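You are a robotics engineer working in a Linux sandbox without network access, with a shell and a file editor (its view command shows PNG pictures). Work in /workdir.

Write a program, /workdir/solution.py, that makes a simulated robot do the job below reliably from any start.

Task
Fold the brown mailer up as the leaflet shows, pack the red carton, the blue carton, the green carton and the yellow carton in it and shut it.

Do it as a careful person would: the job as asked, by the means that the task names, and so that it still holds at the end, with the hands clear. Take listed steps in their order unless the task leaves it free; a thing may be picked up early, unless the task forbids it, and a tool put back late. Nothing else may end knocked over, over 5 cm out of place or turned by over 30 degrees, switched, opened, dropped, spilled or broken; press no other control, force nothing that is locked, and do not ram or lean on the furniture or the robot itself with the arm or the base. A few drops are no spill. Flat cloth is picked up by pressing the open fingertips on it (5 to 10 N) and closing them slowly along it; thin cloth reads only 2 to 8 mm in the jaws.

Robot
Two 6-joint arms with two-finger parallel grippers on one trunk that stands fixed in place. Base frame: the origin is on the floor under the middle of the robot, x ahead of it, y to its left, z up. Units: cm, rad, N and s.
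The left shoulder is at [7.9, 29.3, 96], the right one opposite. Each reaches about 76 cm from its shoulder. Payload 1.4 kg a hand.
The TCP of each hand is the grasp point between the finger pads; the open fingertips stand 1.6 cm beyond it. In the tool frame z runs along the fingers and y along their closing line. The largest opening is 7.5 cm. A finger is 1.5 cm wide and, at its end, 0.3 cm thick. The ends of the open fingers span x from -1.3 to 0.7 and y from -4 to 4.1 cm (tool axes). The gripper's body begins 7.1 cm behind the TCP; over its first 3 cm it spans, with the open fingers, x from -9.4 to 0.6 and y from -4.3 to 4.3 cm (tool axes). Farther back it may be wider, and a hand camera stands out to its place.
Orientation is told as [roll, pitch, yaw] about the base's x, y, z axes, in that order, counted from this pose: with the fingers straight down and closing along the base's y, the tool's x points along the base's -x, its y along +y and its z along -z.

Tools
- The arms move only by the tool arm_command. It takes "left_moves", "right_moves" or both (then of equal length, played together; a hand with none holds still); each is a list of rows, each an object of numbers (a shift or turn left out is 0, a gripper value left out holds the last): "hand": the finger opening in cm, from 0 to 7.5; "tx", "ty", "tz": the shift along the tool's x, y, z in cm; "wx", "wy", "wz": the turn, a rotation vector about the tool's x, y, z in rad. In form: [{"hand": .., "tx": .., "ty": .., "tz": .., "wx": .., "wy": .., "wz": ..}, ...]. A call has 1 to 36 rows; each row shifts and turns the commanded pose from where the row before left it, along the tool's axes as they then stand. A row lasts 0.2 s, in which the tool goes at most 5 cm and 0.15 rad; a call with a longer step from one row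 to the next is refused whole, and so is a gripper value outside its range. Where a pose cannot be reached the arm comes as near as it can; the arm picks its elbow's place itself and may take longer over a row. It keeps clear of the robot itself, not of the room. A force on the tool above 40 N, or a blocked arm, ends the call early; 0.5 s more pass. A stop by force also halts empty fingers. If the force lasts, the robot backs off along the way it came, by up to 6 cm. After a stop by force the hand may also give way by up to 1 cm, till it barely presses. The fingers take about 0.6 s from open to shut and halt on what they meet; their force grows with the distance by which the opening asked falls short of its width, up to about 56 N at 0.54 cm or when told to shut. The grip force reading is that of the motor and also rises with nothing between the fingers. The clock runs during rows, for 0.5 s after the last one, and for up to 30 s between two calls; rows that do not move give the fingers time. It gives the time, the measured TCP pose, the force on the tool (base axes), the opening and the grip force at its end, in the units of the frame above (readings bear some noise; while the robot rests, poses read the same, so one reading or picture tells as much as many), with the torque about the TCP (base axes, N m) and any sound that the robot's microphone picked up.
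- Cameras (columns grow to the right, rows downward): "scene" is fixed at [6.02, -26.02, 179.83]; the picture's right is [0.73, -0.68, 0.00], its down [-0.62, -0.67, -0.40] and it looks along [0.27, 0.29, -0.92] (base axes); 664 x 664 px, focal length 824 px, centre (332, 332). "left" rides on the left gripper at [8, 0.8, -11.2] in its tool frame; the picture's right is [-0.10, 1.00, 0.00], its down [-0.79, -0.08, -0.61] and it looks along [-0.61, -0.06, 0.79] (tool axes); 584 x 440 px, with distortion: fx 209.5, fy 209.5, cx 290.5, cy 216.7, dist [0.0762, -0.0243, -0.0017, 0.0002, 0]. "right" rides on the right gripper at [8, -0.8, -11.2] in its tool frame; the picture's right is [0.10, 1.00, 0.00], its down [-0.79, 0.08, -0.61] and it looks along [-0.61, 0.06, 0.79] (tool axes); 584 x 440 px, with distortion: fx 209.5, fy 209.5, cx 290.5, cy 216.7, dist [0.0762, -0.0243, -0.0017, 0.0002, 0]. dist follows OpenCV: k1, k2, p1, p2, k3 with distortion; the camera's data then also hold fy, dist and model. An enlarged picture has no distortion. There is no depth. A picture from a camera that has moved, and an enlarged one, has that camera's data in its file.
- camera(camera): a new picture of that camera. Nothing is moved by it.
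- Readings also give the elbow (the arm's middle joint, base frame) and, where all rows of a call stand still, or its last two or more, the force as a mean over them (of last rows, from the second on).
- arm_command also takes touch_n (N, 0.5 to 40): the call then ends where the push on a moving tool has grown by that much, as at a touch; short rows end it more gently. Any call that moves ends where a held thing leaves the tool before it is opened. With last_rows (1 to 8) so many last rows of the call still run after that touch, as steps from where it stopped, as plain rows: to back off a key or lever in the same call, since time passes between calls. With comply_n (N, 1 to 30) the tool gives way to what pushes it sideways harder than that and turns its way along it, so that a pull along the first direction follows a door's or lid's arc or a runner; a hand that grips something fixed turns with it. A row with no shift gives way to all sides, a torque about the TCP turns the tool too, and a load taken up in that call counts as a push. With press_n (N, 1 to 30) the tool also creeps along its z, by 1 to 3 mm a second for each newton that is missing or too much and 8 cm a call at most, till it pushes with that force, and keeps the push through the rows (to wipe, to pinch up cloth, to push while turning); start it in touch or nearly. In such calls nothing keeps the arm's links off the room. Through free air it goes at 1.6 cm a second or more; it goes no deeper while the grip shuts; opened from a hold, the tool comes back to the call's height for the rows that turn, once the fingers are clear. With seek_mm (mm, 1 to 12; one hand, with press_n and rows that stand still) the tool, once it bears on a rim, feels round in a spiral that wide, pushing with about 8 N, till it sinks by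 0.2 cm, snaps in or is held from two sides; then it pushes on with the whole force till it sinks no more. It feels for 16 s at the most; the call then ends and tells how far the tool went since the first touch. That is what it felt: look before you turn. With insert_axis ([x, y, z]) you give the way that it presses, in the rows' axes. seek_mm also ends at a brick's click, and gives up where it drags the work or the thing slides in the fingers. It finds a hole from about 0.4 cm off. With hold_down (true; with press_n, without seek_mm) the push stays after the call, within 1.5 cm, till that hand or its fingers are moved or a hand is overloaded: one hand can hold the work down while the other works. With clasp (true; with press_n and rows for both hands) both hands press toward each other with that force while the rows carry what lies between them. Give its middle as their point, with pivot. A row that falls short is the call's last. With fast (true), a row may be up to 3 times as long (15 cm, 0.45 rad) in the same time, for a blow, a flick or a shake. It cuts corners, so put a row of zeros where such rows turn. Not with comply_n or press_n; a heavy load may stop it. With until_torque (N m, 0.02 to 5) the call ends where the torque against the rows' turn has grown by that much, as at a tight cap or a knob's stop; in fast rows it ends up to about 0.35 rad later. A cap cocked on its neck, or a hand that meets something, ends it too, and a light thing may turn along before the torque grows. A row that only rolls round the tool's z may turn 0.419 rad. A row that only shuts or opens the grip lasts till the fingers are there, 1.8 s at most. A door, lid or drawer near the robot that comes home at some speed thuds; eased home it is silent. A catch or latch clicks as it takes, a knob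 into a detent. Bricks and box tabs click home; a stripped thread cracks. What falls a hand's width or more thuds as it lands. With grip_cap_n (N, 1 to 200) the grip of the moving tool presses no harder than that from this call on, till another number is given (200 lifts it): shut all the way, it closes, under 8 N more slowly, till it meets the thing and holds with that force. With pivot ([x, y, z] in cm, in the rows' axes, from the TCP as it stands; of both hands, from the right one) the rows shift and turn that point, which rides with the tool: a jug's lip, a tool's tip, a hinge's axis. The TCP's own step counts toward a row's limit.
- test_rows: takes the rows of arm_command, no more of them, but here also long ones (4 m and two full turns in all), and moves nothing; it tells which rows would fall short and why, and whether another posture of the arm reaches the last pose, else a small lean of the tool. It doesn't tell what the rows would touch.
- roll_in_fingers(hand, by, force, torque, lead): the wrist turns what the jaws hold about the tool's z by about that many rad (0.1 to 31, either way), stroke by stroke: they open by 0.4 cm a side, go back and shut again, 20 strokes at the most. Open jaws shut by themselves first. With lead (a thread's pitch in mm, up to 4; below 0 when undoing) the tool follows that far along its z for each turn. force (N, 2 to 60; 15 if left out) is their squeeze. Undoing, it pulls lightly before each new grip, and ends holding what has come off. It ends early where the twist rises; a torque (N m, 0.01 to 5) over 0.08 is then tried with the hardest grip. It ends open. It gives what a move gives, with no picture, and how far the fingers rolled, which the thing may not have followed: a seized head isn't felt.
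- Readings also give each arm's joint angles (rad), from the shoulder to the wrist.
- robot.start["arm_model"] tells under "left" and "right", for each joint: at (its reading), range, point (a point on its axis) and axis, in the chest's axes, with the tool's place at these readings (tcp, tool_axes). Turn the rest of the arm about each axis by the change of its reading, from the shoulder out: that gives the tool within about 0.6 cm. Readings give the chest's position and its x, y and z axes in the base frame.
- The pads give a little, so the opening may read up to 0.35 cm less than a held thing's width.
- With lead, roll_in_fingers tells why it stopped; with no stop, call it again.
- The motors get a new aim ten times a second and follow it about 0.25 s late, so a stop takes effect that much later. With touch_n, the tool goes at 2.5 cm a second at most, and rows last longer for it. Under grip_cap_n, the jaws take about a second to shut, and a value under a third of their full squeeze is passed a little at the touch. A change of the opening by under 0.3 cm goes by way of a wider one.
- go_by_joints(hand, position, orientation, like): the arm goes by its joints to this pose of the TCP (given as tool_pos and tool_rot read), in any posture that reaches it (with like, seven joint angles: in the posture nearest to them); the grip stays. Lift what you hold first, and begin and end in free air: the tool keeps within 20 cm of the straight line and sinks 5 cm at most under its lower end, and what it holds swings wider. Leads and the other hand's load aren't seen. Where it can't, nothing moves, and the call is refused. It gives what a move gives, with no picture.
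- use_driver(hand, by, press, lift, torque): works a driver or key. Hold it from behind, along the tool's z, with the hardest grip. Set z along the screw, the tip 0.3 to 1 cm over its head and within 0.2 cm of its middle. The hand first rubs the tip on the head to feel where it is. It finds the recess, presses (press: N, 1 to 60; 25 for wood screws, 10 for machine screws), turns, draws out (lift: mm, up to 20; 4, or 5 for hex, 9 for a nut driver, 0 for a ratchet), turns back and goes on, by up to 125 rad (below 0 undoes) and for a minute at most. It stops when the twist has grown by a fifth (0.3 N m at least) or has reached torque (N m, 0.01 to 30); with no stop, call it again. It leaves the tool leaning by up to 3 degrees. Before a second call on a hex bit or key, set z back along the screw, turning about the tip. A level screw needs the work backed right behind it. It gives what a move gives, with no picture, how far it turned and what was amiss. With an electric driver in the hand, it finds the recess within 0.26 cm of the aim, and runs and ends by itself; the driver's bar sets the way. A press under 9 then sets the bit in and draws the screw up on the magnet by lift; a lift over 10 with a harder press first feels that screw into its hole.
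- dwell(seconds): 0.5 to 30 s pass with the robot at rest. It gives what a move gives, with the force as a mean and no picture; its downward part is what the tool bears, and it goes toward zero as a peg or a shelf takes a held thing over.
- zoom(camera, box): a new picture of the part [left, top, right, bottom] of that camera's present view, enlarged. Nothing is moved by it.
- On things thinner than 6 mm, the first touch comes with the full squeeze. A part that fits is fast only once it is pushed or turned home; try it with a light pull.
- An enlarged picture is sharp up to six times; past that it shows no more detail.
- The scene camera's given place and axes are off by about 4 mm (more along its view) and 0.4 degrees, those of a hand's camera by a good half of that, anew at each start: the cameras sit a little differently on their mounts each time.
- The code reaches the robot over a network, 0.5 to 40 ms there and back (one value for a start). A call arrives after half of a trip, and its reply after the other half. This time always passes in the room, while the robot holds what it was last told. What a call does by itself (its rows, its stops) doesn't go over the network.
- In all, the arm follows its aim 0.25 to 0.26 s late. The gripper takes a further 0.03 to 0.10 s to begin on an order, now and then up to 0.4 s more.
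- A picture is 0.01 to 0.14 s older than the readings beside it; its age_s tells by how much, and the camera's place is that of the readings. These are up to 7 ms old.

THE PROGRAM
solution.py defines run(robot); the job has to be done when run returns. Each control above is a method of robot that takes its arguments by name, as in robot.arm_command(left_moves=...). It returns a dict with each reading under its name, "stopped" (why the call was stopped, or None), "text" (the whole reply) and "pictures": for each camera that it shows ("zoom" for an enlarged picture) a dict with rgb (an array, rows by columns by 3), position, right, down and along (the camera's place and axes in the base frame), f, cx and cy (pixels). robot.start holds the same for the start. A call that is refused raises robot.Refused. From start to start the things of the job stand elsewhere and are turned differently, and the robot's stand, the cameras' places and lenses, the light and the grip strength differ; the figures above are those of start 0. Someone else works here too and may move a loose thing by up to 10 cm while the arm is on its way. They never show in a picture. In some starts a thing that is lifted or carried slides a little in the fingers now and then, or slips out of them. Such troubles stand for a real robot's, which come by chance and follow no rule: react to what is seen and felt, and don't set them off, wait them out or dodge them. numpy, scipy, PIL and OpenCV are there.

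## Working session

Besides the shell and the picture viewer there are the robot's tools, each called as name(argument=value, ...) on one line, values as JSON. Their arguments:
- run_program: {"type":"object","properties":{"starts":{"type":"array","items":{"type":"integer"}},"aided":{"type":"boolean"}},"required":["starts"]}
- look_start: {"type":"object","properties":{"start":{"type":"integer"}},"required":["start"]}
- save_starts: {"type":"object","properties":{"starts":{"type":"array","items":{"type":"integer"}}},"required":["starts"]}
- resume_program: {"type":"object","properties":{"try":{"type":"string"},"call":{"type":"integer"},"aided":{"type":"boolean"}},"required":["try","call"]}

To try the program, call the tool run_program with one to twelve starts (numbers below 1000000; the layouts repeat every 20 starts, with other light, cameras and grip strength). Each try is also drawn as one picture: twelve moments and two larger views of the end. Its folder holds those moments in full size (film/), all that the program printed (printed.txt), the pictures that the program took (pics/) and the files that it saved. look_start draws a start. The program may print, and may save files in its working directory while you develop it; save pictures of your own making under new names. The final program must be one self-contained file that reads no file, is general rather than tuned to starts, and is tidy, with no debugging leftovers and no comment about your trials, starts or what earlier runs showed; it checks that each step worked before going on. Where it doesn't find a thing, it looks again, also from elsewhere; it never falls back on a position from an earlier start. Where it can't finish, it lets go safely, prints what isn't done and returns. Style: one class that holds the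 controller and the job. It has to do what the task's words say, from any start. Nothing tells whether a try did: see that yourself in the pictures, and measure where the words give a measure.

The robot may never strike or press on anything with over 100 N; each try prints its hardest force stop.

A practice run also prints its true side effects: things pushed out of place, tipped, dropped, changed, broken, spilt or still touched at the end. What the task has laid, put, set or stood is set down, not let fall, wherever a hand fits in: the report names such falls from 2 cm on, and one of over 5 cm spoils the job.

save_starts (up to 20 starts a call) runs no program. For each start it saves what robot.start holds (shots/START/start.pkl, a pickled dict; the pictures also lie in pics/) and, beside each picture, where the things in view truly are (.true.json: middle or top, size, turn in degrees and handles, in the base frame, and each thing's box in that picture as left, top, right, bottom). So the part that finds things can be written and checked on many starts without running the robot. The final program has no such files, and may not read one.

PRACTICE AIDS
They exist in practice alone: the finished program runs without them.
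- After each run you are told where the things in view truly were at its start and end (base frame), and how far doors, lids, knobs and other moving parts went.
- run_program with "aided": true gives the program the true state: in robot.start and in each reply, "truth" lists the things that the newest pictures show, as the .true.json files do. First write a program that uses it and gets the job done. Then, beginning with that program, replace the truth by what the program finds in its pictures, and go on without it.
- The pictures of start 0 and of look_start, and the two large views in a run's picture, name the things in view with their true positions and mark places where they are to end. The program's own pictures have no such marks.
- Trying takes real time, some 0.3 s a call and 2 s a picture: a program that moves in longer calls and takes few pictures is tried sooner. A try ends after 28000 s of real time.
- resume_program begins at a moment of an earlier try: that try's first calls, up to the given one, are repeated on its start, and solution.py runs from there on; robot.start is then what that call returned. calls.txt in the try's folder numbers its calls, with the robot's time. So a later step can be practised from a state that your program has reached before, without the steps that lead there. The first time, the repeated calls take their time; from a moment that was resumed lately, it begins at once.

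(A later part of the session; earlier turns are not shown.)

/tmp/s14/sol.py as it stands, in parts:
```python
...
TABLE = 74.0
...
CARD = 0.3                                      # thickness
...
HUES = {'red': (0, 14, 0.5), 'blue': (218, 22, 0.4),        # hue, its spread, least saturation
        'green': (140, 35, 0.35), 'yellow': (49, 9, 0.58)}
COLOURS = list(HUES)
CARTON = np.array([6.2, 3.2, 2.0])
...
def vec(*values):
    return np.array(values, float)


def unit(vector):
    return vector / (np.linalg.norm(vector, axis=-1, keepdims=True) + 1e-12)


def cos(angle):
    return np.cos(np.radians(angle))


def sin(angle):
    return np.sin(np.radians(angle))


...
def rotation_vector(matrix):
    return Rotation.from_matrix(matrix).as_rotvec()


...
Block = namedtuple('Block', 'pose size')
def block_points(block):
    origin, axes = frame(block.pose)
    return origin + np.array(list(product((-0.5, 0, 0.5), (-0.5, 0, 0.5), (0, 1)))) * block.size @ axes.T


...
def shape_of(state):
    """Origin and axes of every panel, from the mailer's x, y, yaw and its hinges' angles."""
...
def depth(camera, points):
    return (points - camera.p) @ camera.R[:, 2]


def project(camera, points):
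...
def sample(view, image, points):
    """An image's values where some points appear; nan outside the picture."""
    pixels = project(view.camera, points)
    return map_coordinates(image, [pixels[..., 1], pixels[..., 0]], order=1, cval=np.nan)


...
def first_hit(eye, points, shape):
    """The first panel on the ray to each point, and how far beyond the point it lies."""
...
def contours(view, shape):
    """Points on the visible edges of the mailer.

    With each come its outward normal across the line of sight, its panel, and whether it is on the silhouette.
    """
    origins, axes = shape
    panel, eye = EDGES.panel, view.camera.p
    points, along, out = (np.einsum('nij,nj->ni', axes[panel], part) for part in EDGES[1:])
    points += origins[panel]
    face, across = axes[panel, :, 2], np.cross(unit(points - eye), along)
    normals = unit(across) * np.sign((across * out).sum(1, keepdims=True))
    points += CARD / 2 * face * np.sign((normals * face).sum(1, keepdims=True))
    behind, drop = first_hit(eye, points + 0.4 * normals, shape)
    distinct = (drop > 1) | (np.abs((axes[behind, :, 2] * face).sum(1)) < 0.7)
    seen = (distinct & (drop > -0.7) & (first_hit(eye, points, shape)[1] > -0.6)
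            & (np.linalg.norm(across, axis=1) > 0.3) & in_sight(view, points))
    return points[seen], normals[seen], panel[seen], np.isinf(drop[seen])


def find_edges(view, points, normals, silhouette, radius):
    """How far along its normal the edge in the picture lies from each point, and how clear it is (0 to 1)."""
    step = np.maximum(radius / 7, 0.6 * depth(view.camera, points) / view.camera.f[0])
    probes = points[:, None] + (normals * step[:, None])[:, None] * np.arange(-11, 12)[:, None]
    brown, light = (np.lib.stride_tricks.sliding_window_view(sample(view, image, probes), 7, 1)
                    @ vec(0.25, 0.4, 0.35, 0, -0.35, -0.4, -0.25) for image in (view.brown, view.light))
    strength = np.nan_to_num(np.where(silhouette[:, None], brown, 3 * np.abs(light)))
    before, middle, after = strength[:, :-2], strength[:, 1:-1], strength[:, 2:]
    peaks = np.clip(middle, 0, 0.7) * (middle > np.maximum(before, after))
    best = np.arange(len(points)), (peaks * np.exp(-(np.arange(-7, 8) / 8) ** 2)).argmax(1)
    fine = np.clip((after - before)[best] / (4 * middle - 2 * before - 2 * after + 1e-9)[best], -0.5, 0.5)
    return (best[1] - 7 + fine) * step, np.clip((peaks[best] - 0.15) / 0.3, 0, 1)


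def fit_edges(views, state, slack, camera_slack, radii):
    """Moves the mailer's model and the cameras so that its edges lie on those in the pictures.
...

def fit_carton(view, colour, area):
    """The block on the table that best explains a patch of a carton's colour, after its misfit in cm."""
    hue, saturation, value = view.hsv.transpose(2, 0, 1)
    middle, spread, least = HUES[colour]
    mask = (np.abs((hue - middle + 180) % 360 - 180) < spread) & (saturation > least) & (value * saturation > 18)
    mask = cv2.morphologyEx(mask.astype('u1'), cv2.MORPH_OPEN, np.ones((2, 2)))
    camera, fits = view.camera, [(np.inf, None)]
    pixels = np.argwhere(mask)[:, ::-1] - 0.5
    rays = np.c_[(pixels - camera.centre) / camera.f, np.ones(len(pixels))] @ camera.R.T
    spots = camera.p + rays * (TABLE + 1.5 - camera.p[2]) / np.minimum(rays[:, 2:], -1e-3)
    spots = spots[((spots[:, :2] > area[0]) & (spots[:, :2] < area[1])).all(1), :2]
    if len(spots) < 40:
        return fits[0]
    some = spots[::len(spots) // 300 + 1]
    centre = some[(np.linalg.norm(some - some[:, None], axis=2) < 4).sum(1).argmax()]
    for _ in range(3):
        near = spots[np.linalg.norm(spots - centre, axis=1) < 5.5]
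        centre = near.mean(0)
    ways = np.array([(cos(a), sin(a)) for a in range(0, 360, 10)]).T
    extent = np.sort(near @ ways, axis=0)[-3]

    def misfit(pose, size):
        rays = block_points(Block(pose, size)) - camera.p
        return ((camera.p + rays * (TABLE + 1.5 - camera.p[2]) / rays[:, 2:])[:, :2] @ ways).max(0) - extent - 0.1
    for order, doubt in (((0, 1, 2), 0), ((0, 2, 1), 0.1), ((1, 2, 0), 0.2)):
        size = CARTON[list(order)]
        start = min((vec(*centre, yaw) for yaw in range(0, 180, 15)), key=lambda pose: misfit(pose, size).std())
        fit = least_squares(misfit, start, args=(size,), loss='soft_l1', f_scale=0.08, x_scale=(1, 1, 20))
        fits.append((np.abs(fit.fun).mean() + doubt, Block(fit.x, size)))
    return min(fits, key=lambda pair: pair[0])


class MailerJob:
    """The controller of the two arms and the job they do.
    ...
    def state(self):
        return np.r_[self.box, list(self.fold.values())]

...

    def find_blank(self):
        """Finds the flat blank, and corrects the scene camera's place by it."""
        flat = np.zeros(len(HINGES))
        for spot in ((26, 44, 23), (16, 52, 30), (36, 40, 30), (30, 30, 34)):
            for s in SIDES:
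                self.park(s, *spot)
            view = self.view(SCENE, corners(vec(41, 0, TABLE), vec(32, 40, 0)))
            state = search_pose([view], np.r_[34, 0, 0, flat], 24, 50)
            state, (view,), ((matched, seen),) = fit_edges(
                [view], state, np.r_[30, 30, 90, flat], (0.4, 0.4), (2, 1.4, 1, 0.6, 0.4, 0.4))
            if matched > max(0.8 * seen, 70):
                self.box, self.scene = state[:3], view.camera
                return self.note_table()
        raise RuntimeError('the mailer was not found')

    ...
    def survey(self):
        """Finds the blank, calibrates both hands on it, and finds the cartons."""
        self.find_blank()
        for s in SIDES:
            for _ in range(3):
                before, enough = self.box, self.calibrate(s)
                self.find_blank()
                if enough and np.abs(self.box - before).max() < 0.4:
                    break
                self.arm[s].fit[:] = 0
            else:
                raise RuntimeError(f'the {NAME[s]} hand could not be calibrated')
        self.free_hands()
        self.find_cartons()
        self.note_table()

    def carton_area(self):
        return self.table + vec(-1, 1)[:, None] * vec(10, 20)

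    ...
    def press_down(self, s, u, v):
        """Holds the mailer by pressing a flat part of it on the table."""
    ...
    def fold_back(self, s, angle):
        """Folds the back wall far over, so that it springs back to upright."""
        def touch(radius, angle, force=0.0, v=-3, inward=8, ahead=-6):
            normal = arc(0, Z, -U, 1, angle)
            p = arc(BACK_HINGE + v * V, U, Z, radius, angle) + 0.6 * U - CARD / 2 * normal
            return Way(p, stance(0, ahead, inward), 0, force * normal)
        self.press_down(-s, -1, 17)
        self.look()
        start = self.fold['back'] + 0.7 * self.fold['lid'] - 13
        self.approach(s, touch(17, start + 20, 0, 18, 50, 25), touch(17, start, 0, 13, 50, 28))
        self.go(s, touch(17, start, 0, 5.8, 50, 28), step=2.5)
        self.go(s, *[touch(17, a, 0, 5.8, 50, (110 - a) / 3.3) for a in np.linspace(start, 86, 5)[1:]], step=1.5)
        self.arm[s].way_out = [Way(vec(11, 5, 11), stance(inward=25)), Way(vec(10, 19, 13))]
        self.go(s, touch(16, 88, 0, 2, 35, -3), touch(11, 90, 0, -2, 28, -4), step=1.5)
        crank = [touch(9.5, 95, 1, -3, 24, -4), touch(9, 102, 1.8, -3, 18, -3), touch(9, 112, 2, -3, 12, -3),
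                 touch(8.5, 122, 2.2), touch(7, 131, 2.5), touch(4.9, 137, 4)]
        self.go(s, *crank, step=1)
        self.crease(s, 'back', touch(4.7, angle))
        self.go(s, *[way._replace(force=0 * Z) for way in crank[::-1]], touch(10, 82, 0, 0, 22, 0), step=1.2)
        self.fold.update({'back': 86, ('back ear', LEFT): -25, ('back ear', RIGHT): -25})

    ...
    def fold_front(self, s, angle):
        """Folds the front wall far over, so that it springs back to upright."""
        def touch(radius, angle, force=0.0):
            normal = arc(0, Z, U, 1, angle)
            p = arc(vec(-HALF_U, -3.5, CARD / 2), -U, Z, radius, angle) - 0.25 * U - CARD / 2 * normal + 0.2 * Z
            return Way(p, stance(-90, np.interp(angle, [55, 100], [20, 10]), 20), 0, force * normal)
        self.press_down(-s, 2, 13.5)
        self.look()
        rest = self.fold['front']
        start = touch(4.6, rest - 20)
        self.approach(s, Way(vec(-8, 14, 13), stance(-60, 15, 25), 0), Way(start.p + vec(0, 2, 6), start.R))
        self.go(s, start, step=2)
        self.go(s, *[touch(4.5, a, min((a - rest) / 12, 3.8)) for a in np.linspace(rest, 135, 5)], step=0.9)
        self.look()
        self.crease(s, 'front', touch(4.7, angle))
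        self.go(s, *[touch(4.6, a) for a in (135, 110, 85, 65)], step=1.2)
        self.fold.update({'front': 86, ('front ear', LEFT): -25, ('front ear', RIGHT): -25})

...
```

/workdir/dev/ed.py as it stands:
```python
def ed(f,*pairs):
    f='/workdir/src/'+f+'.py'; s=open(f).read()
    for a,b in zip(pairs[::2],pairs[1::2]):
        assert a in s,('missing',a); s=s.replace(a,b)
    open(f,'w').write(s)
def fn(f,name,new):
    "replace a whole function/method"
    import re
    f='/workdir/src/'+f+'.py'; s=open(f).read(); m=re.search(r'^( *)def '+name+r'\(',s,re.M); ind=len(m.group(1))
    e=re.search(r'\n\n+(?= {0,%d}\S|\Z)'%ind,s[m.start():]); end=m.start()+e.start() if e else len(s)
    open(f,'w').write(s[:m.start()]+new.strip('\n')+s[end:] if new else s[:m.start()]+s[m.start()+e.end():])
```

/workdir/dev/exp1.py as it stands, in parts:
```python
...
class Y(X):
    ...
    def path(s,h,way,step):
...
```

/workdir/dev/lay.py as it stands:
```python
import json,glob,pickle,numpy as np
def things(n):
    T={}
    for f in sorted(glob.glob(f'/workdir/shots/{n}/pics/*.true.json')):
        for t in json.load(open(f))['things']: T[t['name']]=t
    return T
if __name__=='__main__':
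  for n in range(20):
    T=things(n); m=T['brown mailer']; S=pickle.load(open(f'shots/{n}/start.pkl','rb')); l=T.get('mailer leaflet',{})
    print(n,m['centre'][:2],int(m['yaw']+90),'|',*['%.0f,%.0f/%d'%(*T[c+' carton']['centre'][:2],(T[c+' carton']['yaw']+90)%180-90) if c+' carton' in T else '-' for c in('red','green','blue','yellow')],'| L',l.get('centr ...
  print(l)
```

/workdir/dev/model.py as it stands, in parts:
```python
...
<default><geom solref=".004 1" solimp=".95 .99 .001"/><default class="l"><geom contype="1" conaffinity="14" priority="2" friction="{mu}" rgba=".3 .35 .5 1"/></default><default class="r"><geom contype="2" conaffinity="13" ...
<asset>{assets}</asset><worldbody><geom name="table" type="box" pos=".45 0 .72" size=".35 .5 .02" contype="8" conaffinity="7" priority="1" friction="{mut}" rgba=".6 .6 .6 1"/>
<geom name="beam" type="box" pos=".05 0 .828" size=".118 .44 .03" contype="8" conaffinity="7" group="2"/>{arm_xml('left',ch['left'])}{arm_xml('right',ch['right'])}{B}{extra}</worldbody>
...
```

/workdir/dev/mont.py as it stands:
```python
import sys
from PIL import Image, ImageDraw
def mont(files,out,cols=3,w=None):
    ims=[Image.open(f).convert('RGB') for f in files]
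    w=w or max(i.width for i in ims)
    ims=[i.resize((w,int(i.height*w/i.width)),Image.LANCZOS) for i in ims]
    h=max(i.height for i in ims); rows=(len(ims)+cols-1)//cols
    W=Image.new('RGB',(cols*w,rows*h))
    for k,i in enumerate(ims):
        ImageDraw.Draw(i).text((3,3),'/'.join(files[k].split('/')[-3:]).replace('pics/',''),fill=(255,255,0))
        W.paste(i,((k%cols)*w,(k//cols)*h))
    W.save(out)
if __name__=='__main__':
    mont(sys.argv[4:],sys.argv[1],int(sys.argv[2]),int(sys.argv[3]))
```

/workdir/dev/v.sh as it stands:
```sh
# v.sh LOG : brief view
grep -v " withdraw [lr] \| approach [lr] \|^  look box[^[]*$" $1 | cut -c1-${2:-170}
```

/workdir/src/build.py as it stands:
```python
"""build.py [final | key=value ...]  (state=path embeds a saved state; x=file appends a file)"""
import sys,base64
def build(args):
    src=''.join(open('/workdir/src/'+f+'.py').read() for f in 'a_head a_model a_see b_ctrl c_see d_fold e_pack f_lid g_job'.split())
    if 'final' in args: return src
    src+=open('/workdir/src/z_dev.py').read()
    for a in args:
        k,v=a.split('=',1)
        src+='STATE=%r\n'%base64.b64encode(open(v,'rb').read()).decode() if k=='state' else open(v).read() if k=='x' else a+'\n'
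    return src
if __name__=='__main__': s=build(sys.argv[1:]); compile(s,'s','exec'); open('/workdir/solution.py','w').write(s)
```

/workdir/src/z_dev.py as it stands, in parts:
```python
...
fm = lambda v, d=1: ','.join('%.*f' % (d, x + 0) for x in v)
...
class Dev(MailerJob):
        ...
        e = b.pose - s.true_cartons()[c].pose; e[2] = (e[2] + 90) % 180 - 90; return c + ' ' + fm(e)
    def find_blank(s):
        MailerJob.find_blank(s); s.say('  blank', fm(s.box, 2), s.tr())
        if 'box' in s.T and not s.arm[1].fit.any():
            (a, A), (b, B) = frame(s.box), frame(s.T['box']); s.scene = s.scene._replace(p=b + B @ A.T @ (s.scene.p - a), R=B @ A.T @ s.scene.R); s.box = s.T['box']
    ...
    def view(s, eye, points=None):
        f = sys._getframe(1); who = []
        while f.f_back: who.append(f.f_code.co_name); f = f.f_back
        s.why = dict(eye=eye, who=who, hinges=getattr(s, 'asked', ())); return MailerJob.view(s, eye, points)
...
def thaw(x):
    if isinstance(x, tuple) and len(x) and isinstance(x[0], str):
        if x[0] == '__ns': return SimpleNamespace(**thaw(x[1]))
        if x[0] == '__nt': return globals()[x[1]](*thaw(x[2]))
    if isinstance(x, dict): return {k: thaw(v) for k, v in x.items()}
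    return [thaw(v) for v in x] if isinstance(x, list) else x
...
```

```bash
cd /workdir; cat > dev/rec.py <<'EOF'
import sys,time,json,glob; sys.path[:0]=['/workdir/dev','/workdir/src']
from build import build
exec(compile(build([]),'sol','exec'))
class Play:
    def __init__(s,pic): s.pic=pic
    def camera(s,camera): return dict(pictures={camera:s.pic})
    def zoom(s,**k): return dict(pictures=dict(zoom=s.pic))
def raw(f):
    d=pickle.load(open(f,'rb')); d['f']=f; return d
def load(d):
    if isinstance(d,str): d=raw(d)
    j=MailerJob.__new__(MailerJob); j.__dict__.update(thaw(d['state'])); pic=dict(d['pic']); pic['rgb']=cv2.imdecode(pic['rgb'],1); j.robot=Play(pic); j.rgb=pic['rgb']; j.n=d['n']
    return j,j.view(j.why['eye'])
def draw(rgb,v,state,col=(0,255,0)):
    P,N,k,sil=contours(v,shape_of(state)); im=rgb[...,::-1].copy(); e=cv2.Canny((v.blocked<999).astype('u1')*255,50,100)>0; im[e]=(255,0,0)
    for p,s in zip(project(v.camera,P),sil): cv2.circle(im,tuple((p*4).astype(int)),6,col if s else (0,0,255),-1,cv2.LINE_AA,2)
    return im
def sheet(ims,cols,size,out='/tmp/m.png'):
    T=[]
    for im in ims:
        k=size/max(im.shape[:2]); im=cv2.resize(im,None,fx=k,fy=k,interpolation=cv2.INTER_AREA); t=np.zeros((size,size,3),'u1'); t[:im.shape[0],:im.shape[1]]=im[:size,:size]; T.append(t)
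    T+=[T[0]*0]*(-len(T)%cols); cv2.imwrite(out,np.vstack([np.hstack(T[i:i+cols]) for i in range(0,len(T),cols)]))
EOF
cat > /tmp/t.py <<'EOF'
import sys; sys.path.insert(0,'/workdir/dev')
from rec import *
ims=[]
for f in sorted(glob.glob('runs/048_start10/rec/*')):
    j,v=load(f)
    if 'find_cartons' not in j.why['who']: continue
    st,(w,),m=fit_edges([v],j.state(),0*j.state(),(.1,2),(1.4,1,.6,.4,.4))
    print(j.n,j.why['eye'],j.why['who'][0],v.camera.size,v.camera.f.round(),v.camera.centre.round(),m,fm(w.camera.p-v.camera.p,2),fm(np.degrees(rotation_vector(w.camera.R@v.camera.R.T)),2))
    ims.append(draw(j.rgb,v,j.state()))
sheet(ims,5,320)
EOF
python3 /tmp/t.py
```

```text
72 0 find_cartons [664 664] [912. 912.] [332. 332.] [[213 230]] -0.00,0.00,0.00 0.00,0.00,0.00
73 0 see_carton [664 664] [3256. 3256.] [ 892. -322.] [[46 50]] 0.00,-0.01,0.01 -0.05,0.05,0.04
74 0 see_carton [664 664] [4659. 4659.] [-286.  -26.] [[41 44]] 0.00,-0.00,-0.00 -0.05,0.08,0.04
75 0 see_carton [664 664] [3627. 3627.] [ 815. -229.] [[70 76]] 0.01,-0.02,0.02 0.08,-0.08,-0.04
76 0 see_carton [664 664] [4807. 4807.] [173.  36.] [[40 43]] -0.00,0.00,-0.00 -0.02,0.04,0.01
77 1 find_cartons [584 443] [214. 214.] [290. 230.] [[190 196]] -0.04,-0.10,-0.06 -0.07,-0.06,0.11
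78 1 see_carton [584 443] [616. 616.] [116. 484.] [[54 54]] 0.02,-0.03,-0.01 -0.20,0.25,0.19
79 1 see_carton [584 443] [1188. 1188.] [1086.  521.] [[48 52]] 0.00,-0.01,-0.00 -0.06,-0.03,0.03
80 1 see_carton [584 443] [1000. 1000.] [275. 407.] [[51 53]] 0.01,-0.02,-0.00 -0.14,0.13,0.05
81 1 see_carton [584 443] [1168. 1168.] [808. 197.] [[25 27]] -0.00,-0.00,-0.00 -0.06,-0.08,-0.07
82 -1 find_cartons [584 443] [214. 214.] [290. 230.] [[193 195]] 0.16,0.08,-0.05 0.05,-0.37,-0.05
83 -1 see_carton [584 443] [932. 932.] [379. 232.] [[51 55]] 0.04,0.00,0.01 0.21,-0.36,0.00
84 -1 see_carton [584 443] [1169. 1169.] [250.   4.] [[27 27]] 0.01,0.00,0.00 -0.08,-0.44,0.21
```

View /tmp/m.png

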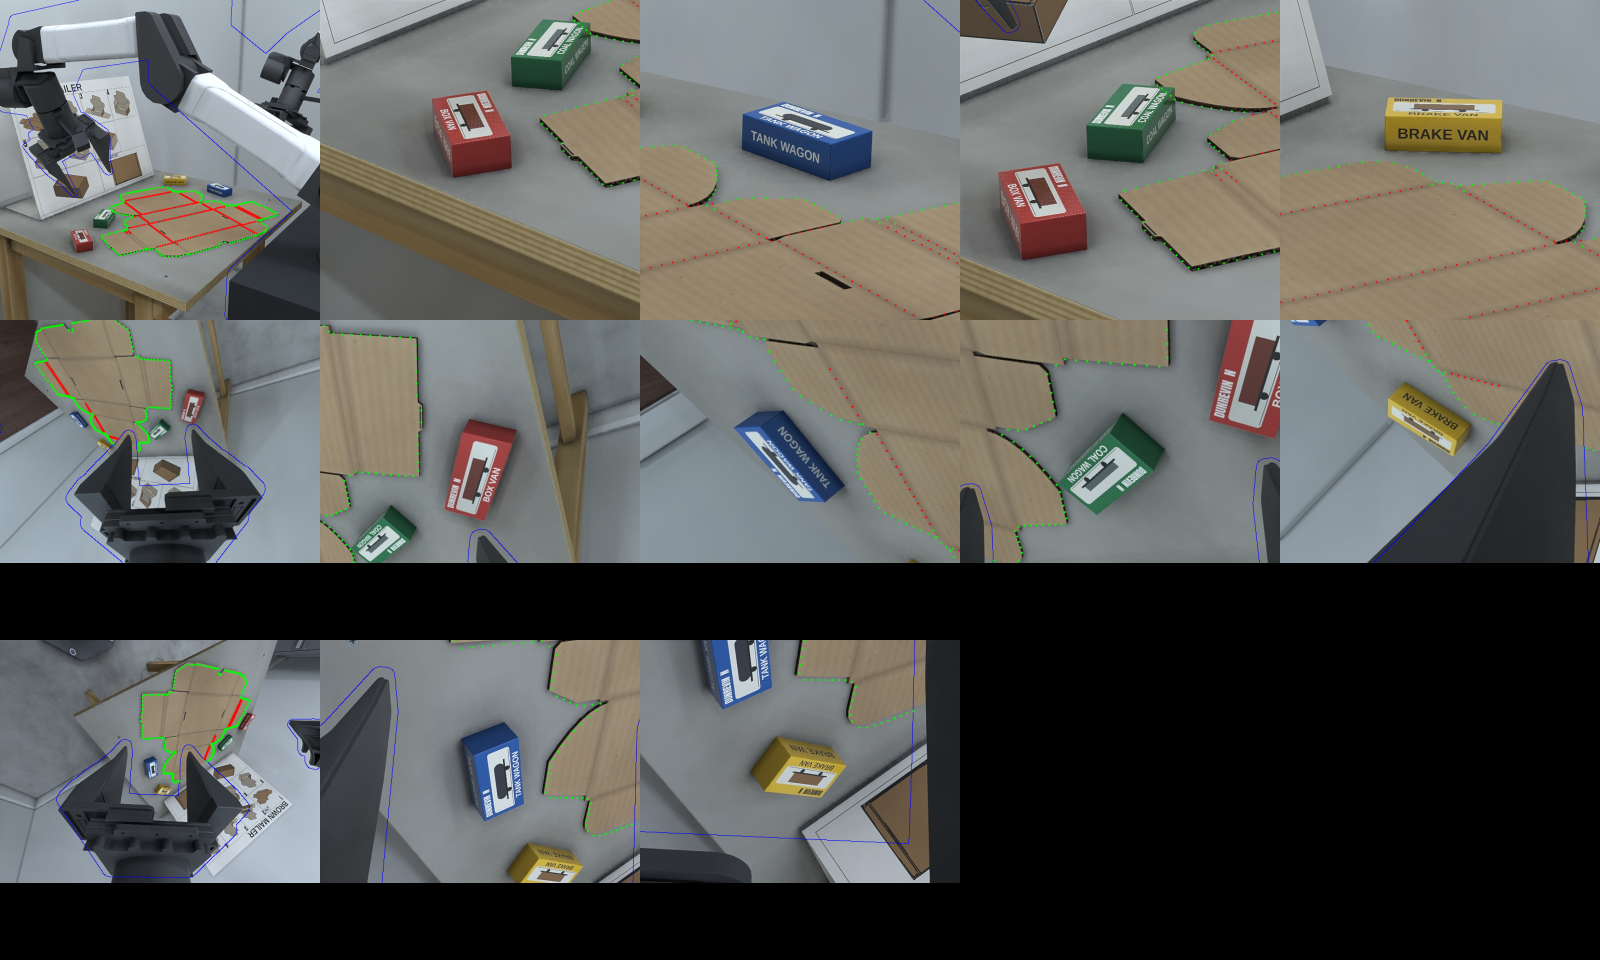

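```bash
cd /workdir; ls runs/031_start14/pics runs/038_start14/pics runs/023_start14/pics runs/026_start14/pics | grep -v json | tr '\n' ' '; sh dev/v.sh /tmp/s14/log.txt | grep -A200 "folding the back" | grep -v "press_down\|hold_lid\|pinch" | head -90
```

```text
runs/023_start14/pics: 000_left.png 000_right.png 000_scene.png 047_zoom.png 051_zoom.png 064_zoom.png 085_zoom.png  runs/026_start14/pics: 087_zoom.png 106_zoom.png 122_zoom.png 130_zoom.png 135_zoom.png 139_zoom.png 145_zoom.png 149_zoom.png  runs/031_start14/pics: 176_right.png 177_zoom.png 181_right.png 182_zoom.png 186_right.png 187_zoom.png  runs/038_start14/pics: 259_zoom.png 280_zoom.png 283_zoom.png -- folding the back
111 128 fold_back l @22.1,5.8,4.8 e-0.1,-0.1,0.0 F-8,2,2 w-0.09  box 35.6,-1.6,6.7/0
112 132 fold_back l @7.1,5.8,17.1 e0.4,0.1,-0.0 F8,-1,-0 w-0.10  box 35.4,-1.6,7.3/3 B=80 Lid=7
113 134 fold_back l @5.9,-2.0,11.2 e0.6,-0.1,-0.0 F-6,6,-0 w-0.09  box 35.1,-1.6,8.2/0 B=83 Lid=5
114 137 fold_back l @2.3,-3.0,3.6 e-0.9,0.1,0.5 F-7,8,7 w-0.09  box 34.5,-1.6,9.9/0 B=135 Lid=1 Lbe=-1 Rbe=-3
115 139 crease l @1.8,-3.0,2.8 e-0.7,-0.0,0.6 F10,-6,11 w-0.09  box 34.4,-1.7,10.3/0 B=142 Lbe=-4 Rbe=-7
116 141 crease l @1.8,-3.0,2.8 e-0.6,-0.2,0.3 F4,-1,16 w-0.10  box 33.9,-1.9,11.4/0
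117 143 crease l @1.8,-3.0,2.8 e-0.8,-0.2,0.1 F3,-2,18 w-0.10  box 33.4,-2.0,12.6/0 B=144 Lbe=-8 Rbe=-10
118 144 crease l @1.8,-3.0,2.8 e-0.8,-0.2,0.0 F3,-3,18 w-0.10  box 33.2,-2.1,13.2/0
119 146 crease l @1.8,-3.0,2.8 e-0.8,-0.3,-0.0 F4,-3,18 w-0.10  box 33.2,-2.2,13.2/0
120 148 crease l @1.8,-3.0,2.8 e-0.8,-0.3,-0.0 F3,-2,17 w-0.10  box 33.2,-2.2,13.2/0
  !!  HIT l_cam:p_T_0
121 152 fold_back l @7.3,-0.0,10.0 e0.0,0.0,0.0 F8,-6,1 w-0.09  box 32.9,-2.1,13.8/0 B=86 Lbe=18 Rbe=0
  look box 32.9,-2.1,13.7/0 [B=85]
== MARK 2 call 124 t 155.8 box 32.9,-2.1,13.7/0 B=85 Lbe=17 Ri=2
-- lifting the front wall
133 169 carry l @6.1,6.2,7.9 e0.1,0.0,0.0 F-7,-3,2 w0.27  box 35.3,0.4,0.2/0 Lid=-1
134 171 lift_front l @10.9,6.2,5.5 e0.2,-0.0,0.2 F-18,-8,3 w0.27  box 36.1,0.2,0.5/33 B=78
136 176 lift_front r @-5.9,3.5,7.9 e-0.0,0.0,-0.0 F-4,5,4 w6.00  box 36.0,0.3,0.4/34
141 189 lift_front r @-4.5,3.5,3.6 e-0.1,-0.0,0.1 F-2,1,2 w0.22  box 34.9,0.1,0.5/3 F=99 B=83
142 192 lift_front r @-6.8,3.5,2.9 e-0.0,0.0,0.0 F0,-1,4 w0.22  box 35.0,0.1,-0.0/1 F=59
  look box 35.0,0.1,0.0/0 [F=56]
-- folding the front
  !!  HIT l_rail:p_Lw_0
  !!  HIT l_rail:p_Lw_0
  !!  HIT l_rail:p_Lw_0
  !!  HIT l_rail:p_Lw_0
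151 207 fold_front r @-9.2,-3.5,3.0 e-0.0,0.0,0.0 F-1,6,3 w-0.09  box 34.1,-1.0,-2.2/1
  !!  HIT l_rail:p_Lw_0
152 209 fold_front r @-2.3,-3.5,3.6 e0.8,-0.3,0.4 F-6,5,8 w-0.10  box 34.5,-1.1,-1.4/0 F=135 Lid=95 Lfe=-3 Rfe=-3
  !!  HIT l_rail:p_Lw_0
154 211 crease r @-1.5,-3.5,3.0 e0.9,-0.8,0.6 F-5,4,12 w-0.09  box 35.0,-1.1,-1.7/0 F=144 B=13 Lfe=-8 Rfe=-8
  !!  HIT l_rail:p_Lw_0
155 213 crease r @-1.5,-3.5,3.0 e1.4,-0.9,0.6 F-2,-1,15 w-0.09  box 35.3,-1.1,-1.9/0 Lbe=17
  !!  HIT l_rail:p_Lw_0
156 215 crease r @-1.5,-3.5,3.0 e1.7,-0.7,0.4 F-1,-3,17 w-0.09  box 35.5,-1.4,-1.6/0 F=148 B=17 Lfe=-11 Lt=2 Rfe=-10
  !!  HIT l_rail:p_Lw_0
157 217 crease r @-1.5,-3.5,3.0 e1.9,-0.5,0.2 F-0,-4,18 w-0.09  box 35.7,-1.7,-1.3/0 F=151 Lw=9
  !!  HIT l_rail:p_Lw_0
158 219 crease r @-1.5,-3.5,3.0 e2.1,-0.3,0.1 F0,-4,19 w-0.09  box 35.9,-1.8,-1.0/0 B=20 Lfe=-13 Lt=-0 Rfe=-13
  !!  HIT l_rail:p_Lw_0
159 220 crease r @-1.5,-3.5,3.0 e2.2,-0.1,0.1 F0,-3,18 w-0.09  box 36.0,-2.0,-0.6/0
  !!  HIT l_rail:p_Lw_0
160 222 crease r @-1.5,-3.5,3.0 e2.2,0.1,0.1 F0,-3,19 w-0.09  box 36.1,-2.2,-0.3/0 B=35 Lid=54 Li=2 Lw=-1
161 224 crease r @-1.5,-3.5,3.0 e2.2,0.3,0.0 F0,-3,19 w-0.09  box 36.2,-2.3,-0.0/0
  !!  HIT l_rail:p_Lw_0
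162 227 fold_front r @-7.5,-3.5,4.5 e-0.1,-0.0,0.0 F4,-6,-2 w-0.09  box 36.3,-2.3,0.3/0 F=91 Lid=57 Lfe=-0 Rfe=-0
  !!  HIT l_rail:p_Lw_0
  look box 36.3,-2.2,0.2/0 [F=92]
== MARK 3 call 165 t 232.0 box 36.3,-2.2,0.2/0 F=92 B=32 Lid=57 Lbe=19 Lt=-2 Li=2
-- folding the left back ear
  !!  HIT l_rail:p_Lw_0
  !!  HIT l_rail:p_Lw_0
171 241 hold_front r @-5.1,2.5,3.6 e-0.0,0.0,-0.0 F1,1,5 w4.00  box 36.9,-3.2,-6.0/0
173 244 carry r @-5.1,2.5,3.6 e0.0,0.0,-0.0 F-4,4,3 w0.23  box 35.1,0.4,0.1/0
174 245 hold_front r @-5.1,2.5,3.6 e0.2,-0.3,0.2 F-3,3,17 w0.24  box 35.1,0.4,0.1/0 B=35 Lid=55
177 247 fold_ear l @7.7,11.8,0.7 e-0.0,-0.0,-0.0 F3,1,2 w-0.09  box 35.1,0.4,0.1/0 B=33
178 254 fold_ear l @5.8,6.3,3.7 e-0.1,0.1,-0.2 F-4,4,5 w-0.09  box 35.1,0.4,-0.3/0 B=25 Lbe=132
179 256 fold_ear l @6.0,11.1,3.4 e0.1,0.0,-0.0 F-6,-1,3 w-0.09  box 35.1,0.4,-0.3/0 B=35 Lbe=79
  look box 35.1,0.4,-0.3/0 [Lbe=79]
-- folding the left front ear
184 263 fold_ear l @-7.0,11.4,2.6 e0.0,-0.0,0.0 F-5,4,4 w-0.09  box 35.1,0.4,-0.2/0
185 270 fold_ear l @-2.5,6.3,2.5 e-0.1,-0.0,0.0 F7,-0,-2 w-0.10  box 35.1,0.4,0.1/0 Lfe=146
186 272 fold_ear l @-2.9,11.1,2.5 e0.0,-0.0,0.0 F5,-3,-3 w-0.09  box 35.1,0.4,0.1/0 Lfe=88
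  look box 35.1,0.4,0.1/0 [Lfe=88]
-- folding the right back ear
196 288 hold_front l @-5.1,2.5,3.6 e0.0,0.0,-0.0 F1,1,4 w4.00  box 35.1,0.5,0.1/0
198 290 carry l @-5.1,2.5,3.6 e0.2,-0.1,0.0 F-4,4,2 w0.24  box 35.3,0.2,-0.4/0
199 291 hold_front l @-5.1,2.5,3.6 e0.4,-0.3,0.2 F-3,3,16 w0.24  box 35.2,0.3,-0.2/0
202 294 fold_ear r @8.2,11.4,-0.1 e-0.3,0.2,0.2 F3,5,4 w-0.10  box 35.3,0.3,0.0/1 B=40 Rbe=4
203 300 fold_ear r @5.7,6.3,3.7 e-0.1,0.0,-0.1 F-4,4,5 w-0.09  box 35.3,0.3,0.2/0 B=26 Rbe=131
204 302 fold_ear r @5.9,11.1,3.4 e0.0,0.0,-0.0 F-6,-1,3 w-0.09  box 35.3,0.3,0.2/0 B=35 Rbe=79
  look box 35.3,0.4,0.2/0 [Rbe=79]
-- folding the right front ear
209 310 fold_ear r @-7.1,11.4,2.5 e-0.0,-0.0,0.0 F-5,4,4 w-0.09  box 35.3,0.4,0.2/0
210 316 fold_ear r @-2.5,6.3,2.6 e0.0,-0.1,0.0 F5,0,-0 w-0.10  box 35.2,0.5,-0.1/0 Rfe=143
211 318 fold_ear r @-2.9,11.1,2.6 e0.0,-0.0,0.0 F5,-3,-2 w-0.09  box 35.2,0.5,0.1/0 Rfe=86
  look box 35.2,0.5,0.1/0 [Rfe=86]
== MARK 4 call 214 t 322.5 box 35.2,0.5,0.1/0 F=90 B=37 Lid=55 Lfe=87 Lbe=78 Rfe=86 Rbe=78
-- locking the right wall
216 325 roll_wall l @-5.3,2.6,5.5 e-0.1,0.1,-0.1 F4,-4,-3 w0.24  box 34.9,0.5,-0.4/9 F=82 B=34 Lt=0
217 327 roll_wall r @-2.3,18.5,0.5 e0.0,0.2,-0.2 F6,5,-3 w-0.10  box 34.5,1.5,0.3/8 Ro=4 Rt=2 Ri=2
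218 328 roll_wall l @-5.3,2.3,3.6 e-0.1,0.1,-0.0 F-3,6,17 w0.24  box 34.7,0.8,0.7/0 F=91 Ro=8 Rt=5 Ri=5
220 332 roll_wall r @-2.3,8.4,9.6 e-0.1,-0.1,0.1 F-5,6,2 w-0.10  box 34.7,0.7,0.9/0 Rfe=90 Rbe=90 Ro=90 Rt=8 Ri=7
221 333 roll_wall r @-2.3,7.0,9.5 e-0.0,0.2,-0.1 F-0,2,5 w-0.10  box 34.7,0.7,1.0/0 Rt=19 Ri=11
222 335 roll_wall r @-2.3,7.4,6.7 e-0.4,0.3,-0.4 F-0,1,8 w5.00  box 34.7,0.8,0.9/0 Rt=50
223 336 roll_wall r @-2.3,7.0,5.4 e-0.2,0.0,-0.0 F-5,4,5 w5.01  box 34.7,0.8,0.9/0 Rt=73
224 337 roll_wall r @-2.3,6.9,4.1 e-0.1,-0.1,0.0 F-5,5,4 w5.00  box 34.7,0.8,0.9/0 B=31 Rt=94
225 338 roll_wall r @-2.3,7.0,3.5 e-0.1,-0.1,0.1 F-5,5,6 w4.42  box 34.7,0.8,0.9/0 Rt=101 Ri=14
226 338 roll_wall r @-2.3,7.3,2.9 e-0.0,-0.1,0.1 F-5,6,6 w3.80  box 34.7,0.8,0.9/0 Ri=27
```

```bash
cd /workdir; python3 dev/mont.py /tmp/m.png 3 520 runs/026_start14/pics/122_zoom.png runs/031_start14/pics/186_right.png runs/038_start14/pics/259_zoom.png;  sh dev/v.sh /tmp/s14/log.txt | tail -22
```

```text
244 364 carry r @-5.2,2.5,3.6 e0.0,0.0,-0.0 F-0,-1,4 w0.24  box 35.0,0.4,-0.0/0
245 365 hold_front r @-5.2,2.5,3.6 e0.3,-0.2,0.2 F2,0,17 w0.24  box 35.1,0.3,-0.5/0
248 368 roll_wall r @-5.2,2.8,5.5 e-0.1,0.1,-0.1 F4,-4,-3 w0.24  box 34.9,0.2,-0.0/9 F=82
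249 370 roll_wall l @-2.3,18.5,0.5 e0.1,0.2,-0.1 F6,5,-3 w-0.10  box 34.5,-0.6,-0.7/7 F=84 Lo=4
250 371 roll_wall r @-5.2,2.5,3.6 e-0.1,-0.1,0.2 F-4,7,22 w0.24  box 34.6,0.1,-0.8/0 F=92 Lo=8 Lt=5 Li=5
252 375 roll_wall l @-2.3,8.4,9.6 e0.0,-0.1,0.1 F-5,5,1 w-0.10  box 34.6,0.3,-0.8/0 Lfe=90 Lbe=90 Lo=90 Lt=8
253 376 roll_wall l @-2.3,7.0,9.5 e0.1,0.2,-0.1 F-0,2,5 w-0.10  box 34.6,0.3,-0.8/0 Lt=19 Li=11
254 377 roll_wall l @-2.3,7.4,6.7 e-0.3,0.3,-0.4 F-0,1,8 w5.00  box 34.5,0.3,-0.6/0 Lt=51 Li=9
255 378 roll_wall l @-2.3,7.0,5.4 e-0.0,0.1,-0.1 F-4,4,5 w5.01  box 34.6,0.3,-0.9/0 Lt=74
256 379 roll_wall l @-2.3,6.9,4.1 e0.0,-0.0,0.0 F-4,4,5 w5.01  box 34.6,0.3,-0.8/0 Lt=93
257 380 roll_wall l @-2.3,7.0,3.5 e0.1,0.0,0.1 F-5,5,6 w4.42  box 34.6,0.3,-0.8/0 Lt=100 Li=17
258 381 roll_wall l @-2.3,7.3,2.9 e0.1,0.0,0.1 F-5,6,6 w3.80  box 34.6,0.3,-0.8/0 Li=30
259 382 roll_wall l @-2.3,7.6,2.5 e0.1,0.0,0.1 F-4,6,5 w3.05  box 34.6,0.3,-0.9/0 Li=45
260 382 roll_wall l @-2.3,8.0,2.2 e0.1,0.0,0.1 F-4,6,7 w2.21  box 34.6,0.3,-0.9/0 Li=59
261 384 roll_wall l @-2.3,8.5,1.6 e0.2,-0.3,0.6 F-5,5,18 w1.84  box 34.7,0.3,-1.0/0 Lt=88 Li=77
262 386 roll_wall l @-2.3,8.5,1.6 e0.4,-0.2,0.3 F1,0,19 w1.39  box 34.7,0.3,-1.1/0 Lt=77 Li=96
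  !!  heard: click
263 387 roll_wall l @-2.3,8.5,1.6 e0.4,0.0,-0.1 F4,-1,13 w0.91  box 34.6,0.3,-0.9/0 Lt=83
264 389 roll_wall l @-2.3,8.5,1.6 e-0.1,0.2,-0.2 F-0,1,-4 w3.00  box 34.5,0.4,-0.4/0
  look box 34.4,0.5,-0.2/0 [Lo=90] [Lt=82] [Li=98]
== MARK 5 call 267 t 393.6 box 34.4,0.5,-0.2/0 F=92 B=32 Lid=55 Lfe=90 Lbe=90 Lo=90 Lt=82 Li=98 Rfe=90 Rbe=89 Ro=90 Rt=82 Ri=99
END box 34.4,0.5,-0.2/0 F=92 B=32 Lid=55 Lfe=90 Lbe=90 Lo=90 Lt=82 Li=98 Rfe=90 Rbe=89 Ro=90 Rt=82 Ri=99
```

View /tmp/m.png

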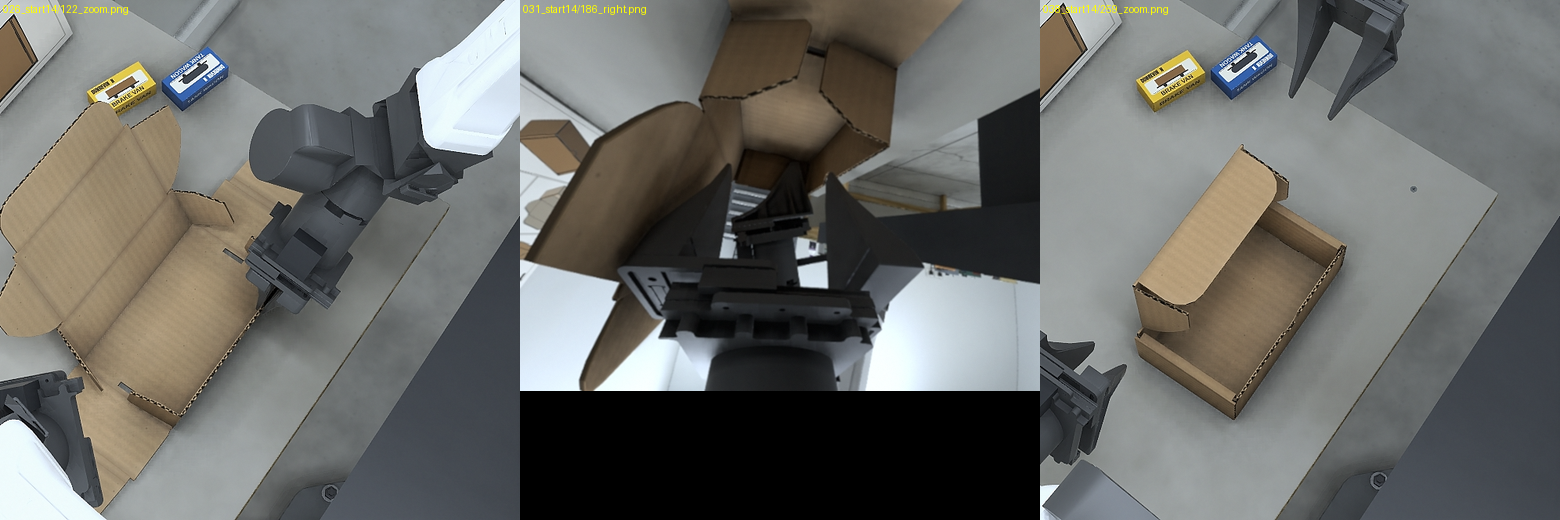

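```bash
cd /workdir; cat > /tmp/e.py <<'EOF'
import sys; sys.path.insert(0,'/workdir/dev')
from ed import *
ed('a_see',"""    face, across = axes[panel, :, 2], np.cross(unit(points - eye), along)
    normals = unit(across) * np.sign((across * out).sum(1, keepdims=True))
    points += CARD / 2 * face * np.sign((normals * face).sum(1, keepdims=True))
    behind, drop = first_hit(eye, points + 0.4 * normals, shape)
    distinct = (drop > 1) | (np.abs((axes[behind, :, 2] * face).sum(1)) < 0.7)
""","""    face, rays = axes[panel, :, 2], unit(points - eye)
    across = np.cross(rays, along)
    normals = unit(across) * np.sign(dot(across, out))[:, None]
    near_face = -face * np.sign(dot(face, rays))[:, None]
    points += CARD / 2 * near_face * np.where(dot(near_face, normals) > 0, 1, 0.5)[:, None]
    behind, drop = first_hit(eye, points + 0.4 * normals, shape)
    distinct = (drop * np.abs(dot(face, rays)) > 1) | (np.abs(dot(axes[behind, :, 2], face)) < 0.7)
""","""    brown, light = (np.lib.stride_tricks.sliding_window_view(sample(view, image, probes), 7, 1)
                    @ vec(0.25, 0.4, 0.35, 0, -0.35, -0.4, -0.25) for image in (view.brown, view.light))
    strength = np.nan_to_num(np.where(silhouette[:, None], brown, 3 * np.abs(light)))
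""","""    brown, light = (np.diff(sample(view, image, probes)) for image in (view.brown, view.light))
    slopes = np.nan_to_num(np.where(silhouette[:, None], -brown, 1.5 * np.abs(light)))
    strength = np.lib.stride_tricks.sliding_window_view(slopes, 6, 1) @ vec(0.3, 0.7, 1, 1, 0.7, 0.3)
""")
ed('a_head','def cos(angle):','''def dot(first, second):
    return (first * second).sum(-1)


def cos(angle):''')
fn('a_see','fit_carton','''
def fit_carton(view, colour, area):
    """The block on the table that best explains a patch of a carton's colour, after its misfit in cm."""
    hue, saturation, value = view.hsv.transpose(2, 0, 1)
    middle, spread, least = HUES[colour]
    mask = (np.abs((hue - middle + 180) % 360 - 180) < spread) & (saturation > least) & (value * saturation > 14)
    camera, fits = view.camera, [(np.inf, None)]
    pixels = np.argwhere(cv2.medianBlur(mask.astype('u1'), 3))[:, ::-1]
    rays = np.c_[(pixels - camera.centre) / camera.f, np.ones(len(pixels))] @ camera.R.T
    spots = (camera.p + rays * (TABLE + 1.5 - camera.p[2]) / np.minimum(rays[:, 2:], -1e-3))[:, :2]
    some = spots[((spots > area[0]) & (spots < area[1])).all(1)]
    if len(some) < 25:
        return fits[0]
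    some = some[::len(some) // 300 + 1]
    centre = some[(np.linalg.norm(some - some[:, None], axis=2) < 4).sum(1).argmax()]
    for _ in range(3):
        near = np.linalg.norm(spots - centre, axis=1) < 6.5
        centre = spots[near].mean(0)
    ways = np.array([(cos(a), sin(a)) for a in range(0, 360, 10)]).T * depth(camera, vec(*centre, TABLE)) / camera.f[0]
    extent = (pixels[near] @ ways).max(0)

    def misfit(pose, size):
        return (project(camera, block_points(Block(pose, size))) @ ways).max(0) - extent - 0.07
    for order, doubt in (((0, 1, 2), 0), ((0, 2, 1), 0.15), ((1, 2, 0), 0.25)):
        size = CARTON[list(order)]
        start = min((vec(*centre, yaw) for yaw in range(0, 180, 15)), key=lambda pose: misfit(pose, size).std())
        fit = least_squares(misfit, start, args=(size,), loss='soft_l1', f_scale=0.08, x_scale=(1, 1, 20))
        fits.append((np.abs(fit.fun).mean() * (1 + 10 * doubt), Block(fit.x, size)))
    return min(fits, key=lambda pair: pair[0])
''')
ed('a_see',"for order, doubt in (((0, 1, 2), 0), ((0, 2, 1), 0.15), ((1, 2, 0), 0.25)):","for order, doubt in (((0, 1, 2), 1), ((0, 2, 1), 2.5), ((1, 2, 0), 3.5)):","* (1 + 10 * doubt)","* doubt")
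ed('c_see','''    def find_blank(self):
        """Finds the flat blank, and corrects the scene camera's place by it."""''','''    def find_blank(self, camera_slack=(0, 0)):
        """Finds the flat blank; with some slack, also corrects the scene camera's place by it."""''',"flat], (0.4, 0.4), (2,","flat], camera_slack, (2,",
"""        self.find_blank()
        for s in SIDES:
            for _""","""        self.find_blank((0.5, 0.5))
        for s in SIDES:
            for _""")
ed('z_dev',"def find_blank(s):","def find_blank(s, *a):","MailerJob.find_blank(s);","MailerJob.find_blank(s, *a);")
ed('d_fold',"self.press_down(-s, 2, 13.5)","self.press_down(-s, 0, 16.8)","self.press_down(-s, -1, 17)","self.press_down(-s, 0, 16.8)")
EOF
python3 /tmp/e.py; sed -i 's/<geom name="table" type="box" pos=".45 0 .72" size=".35 .5 .02"/<geom name="table" type="plane" pos=".45 0 .74" size=".35 .5 .02"/' dev/model.py
cat > /tmp/t.py <<'EOF'
import sys; sys.path.insert(0,'/workdir/dev')
from rec import *
for f in sorted(glob.glob('runs/048_start*/rec/*')):
    j,v=load(f)
    if 'find_cartons' not in j.why['who']: continue
    o=''
    for c in COLOURS:
        t=j.T['cartons'][c]; px=project(v.camera,block_points(Block(vec(*t['centre'][:2],t['yaw']),CARTON)))
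        if (px<0).any() or (px>v.camera.size).any(): continue
        m,b=fit_carton(v,c,j.carton_area())
        if b: e=b.pose-[*t['centre'][:2],t['yaw']]; e[2]=(e[2]+90)%180-90; o+=' | %s %.2f %s%s'%(c[0],m,fm(e),'' if b.size[2]==2 else 'S')
    print(j.n,j.why['eye'],o)
EOF
python3 /tmp/t.py; cd dev; timeout 570 python3 sim2.py 14 0 8; sh v.sh /tmp/s14/log.txt | grep "MARK\|look\|HIT\|--\|FAIL\|Error\|File\|:" | tail -70
```

```text
72 0  | r 0.28 0.2,-0.2,-3.6 | b 0.14 -0.1,-0.2,-9.3 | g 0.59 0.9,0.2,18.9 | y 0.46 0.2,-0.5,2.8
73 0  | r 0.02 0.1,-0.1,-1.3 | g 0.11 0.1,0.0,1.8
74 0  | b 0.02 -0.2,-0.1,-0.5
75 0  | r 0.02 0.1,-0.1,-1.4 | g 0.11 0.1,0.0,1.6
76 0  | y 0.03 -0.2,-0.1,-0.7
77 1  | r 0.35 0.4,-0.1,-0.1 | b 0.30 -0.0,-0.1,-29.1 | g 0.27 0.4,-0.3,2.7 | y 0.56 -0.7,0.6,46.4
78 1  | r 0.04 0.3,-0.0,-0.9
79 1  | b 0.02 -0.2,-0.0,-1.1
80 1  | g 0.03 0.1,-0.1,-0.8
81 1  | y 0.08 -0.3,0.0,-1.0
82 -1  | r 0.46 -0.3,-1.0,52.5 | b 0.34 -0.4,0.0,5.0 | g 0.56 -1.3,-0.7,-41.7 | y 0.42 -0.3,-0.3,-7.9
83 -1  | b 0.05 -0.6,-0.2,0.1
84 -1  | y 0.05 -0.8,-0.3,-1.3
72 0  | r 0.56 -0.1,-0.4,-5.0 | b 0.13 -0.1,-0.4,0.6 | g 0.30 -0.4,-0.4,-0.4S | y 0.28 -0.2,-0.3,1.6
73 0  | r 0.08 -0.2,-0.4,-0.2
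74 0  | b 0.02 -0.2,-0.3,0.6
75 0  | r 0.08 -0.2,-0.4,-0.3 | g 0.03 -0.3,-0.4,0.4
76 0  | b 0.02 -0.2,-0.3,0.6 | y 0.02 -0.2,-0.3,0.3
== MARK 1 call 2 t 4.2 box 33.5,0.3,7.0/0
-- lifting the back wall
  look box 33.4,0.4,6.9/0 [Lbe=21]
  look box 36.0,-1.9,10.0/0 [B=30] [Lbe=35]
-- folding the back
  !!  HIT l_rail:p_T_0
  !!  HIT l_cam:p_T_0
  look box 35.1,-2.3,11.3/0 [B=91]
== MARK 2 call 47 t 84.1 box 35.1,-2.3,11.3/0 B=91 Lbe=6 Rt=-2 Ri=2
-- lifting the front wall
  !!  HIT p_T_0:r_m5
  look box 35.2,0.3,-0.3/0 [F=55]
-- folding the front
  look box 37.6,-0.4,3.0/0 [F=86]
== MARK 3 call 86 t 156.7 box 37.6,-0.4,3.0/0 F=86 B=89 Lbe=8 Lt=-2 Li=2
-- folding the left back ear
  look box 35.0,0.4,0.1/0 [Lbe=84]
-- folding the left front ear
  look box 35.2,0.3,-0.9/0 [Lfe=89]
-- folding the right back ear
  !!  HIT p_Rfe_0:r_rail
  look box 35.0,0.7,0.6/0 [Rbe=79]
-- folding the right front ear
  look box 34.9,1.2,1.1/0 [Rfe=84]
== MARK 4 call 135 t 247.0 box 34.9,1.2,1.1/0 F=89 B=90 Lfe=87 Lbe=82 Rfe=84 Rbe=79
-- locking the right wall
  !!  heard: click
  look box 34.3,1.0,0.7/0 [Ro=90] [Rt=82] [Ri=97]
-- locking the left wall
  look box 35.1,0.3,-0.7/0 [Lo=53] [Lt=61] [Li=58]
  !!  HIT l_m5:p_T_0
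  !!  HIT l_m5:p_T_0
  look box 35.6,0.3,-0.2/0 [Lo=53] [Lt=61] [Li=59]
  !!  HIT l_m5:p_T_0
  !!  HIT l_m5:p_T_0
  look box 35.8,0.1,-0.4/0 [Lo=53] [Lt=61] [Li=59]
  !!  HIT l_m5:p_T_0
  !!  HIT l_m5:p_T_0
  look box 35.8,-0.0,-0.5/0 [Lo=53] [Lt=61] [Li=59]
  !!  HIT l_m5:p_T_0
  !!  HIT l_m5:p_T_0
  look box 35.8,-0.2,-0.5/0 [Lo=53] [Lt=61] [Li=59]
  !!  HIT l_m5:p_T_0
  !!  HIT l_m5:p_T_0
  look box 35.9,-0.3,-0.5/0 [Lo=53] [Lt=61] [Li=59]
FAILED RuntimeError: locking the left wall did not work
```

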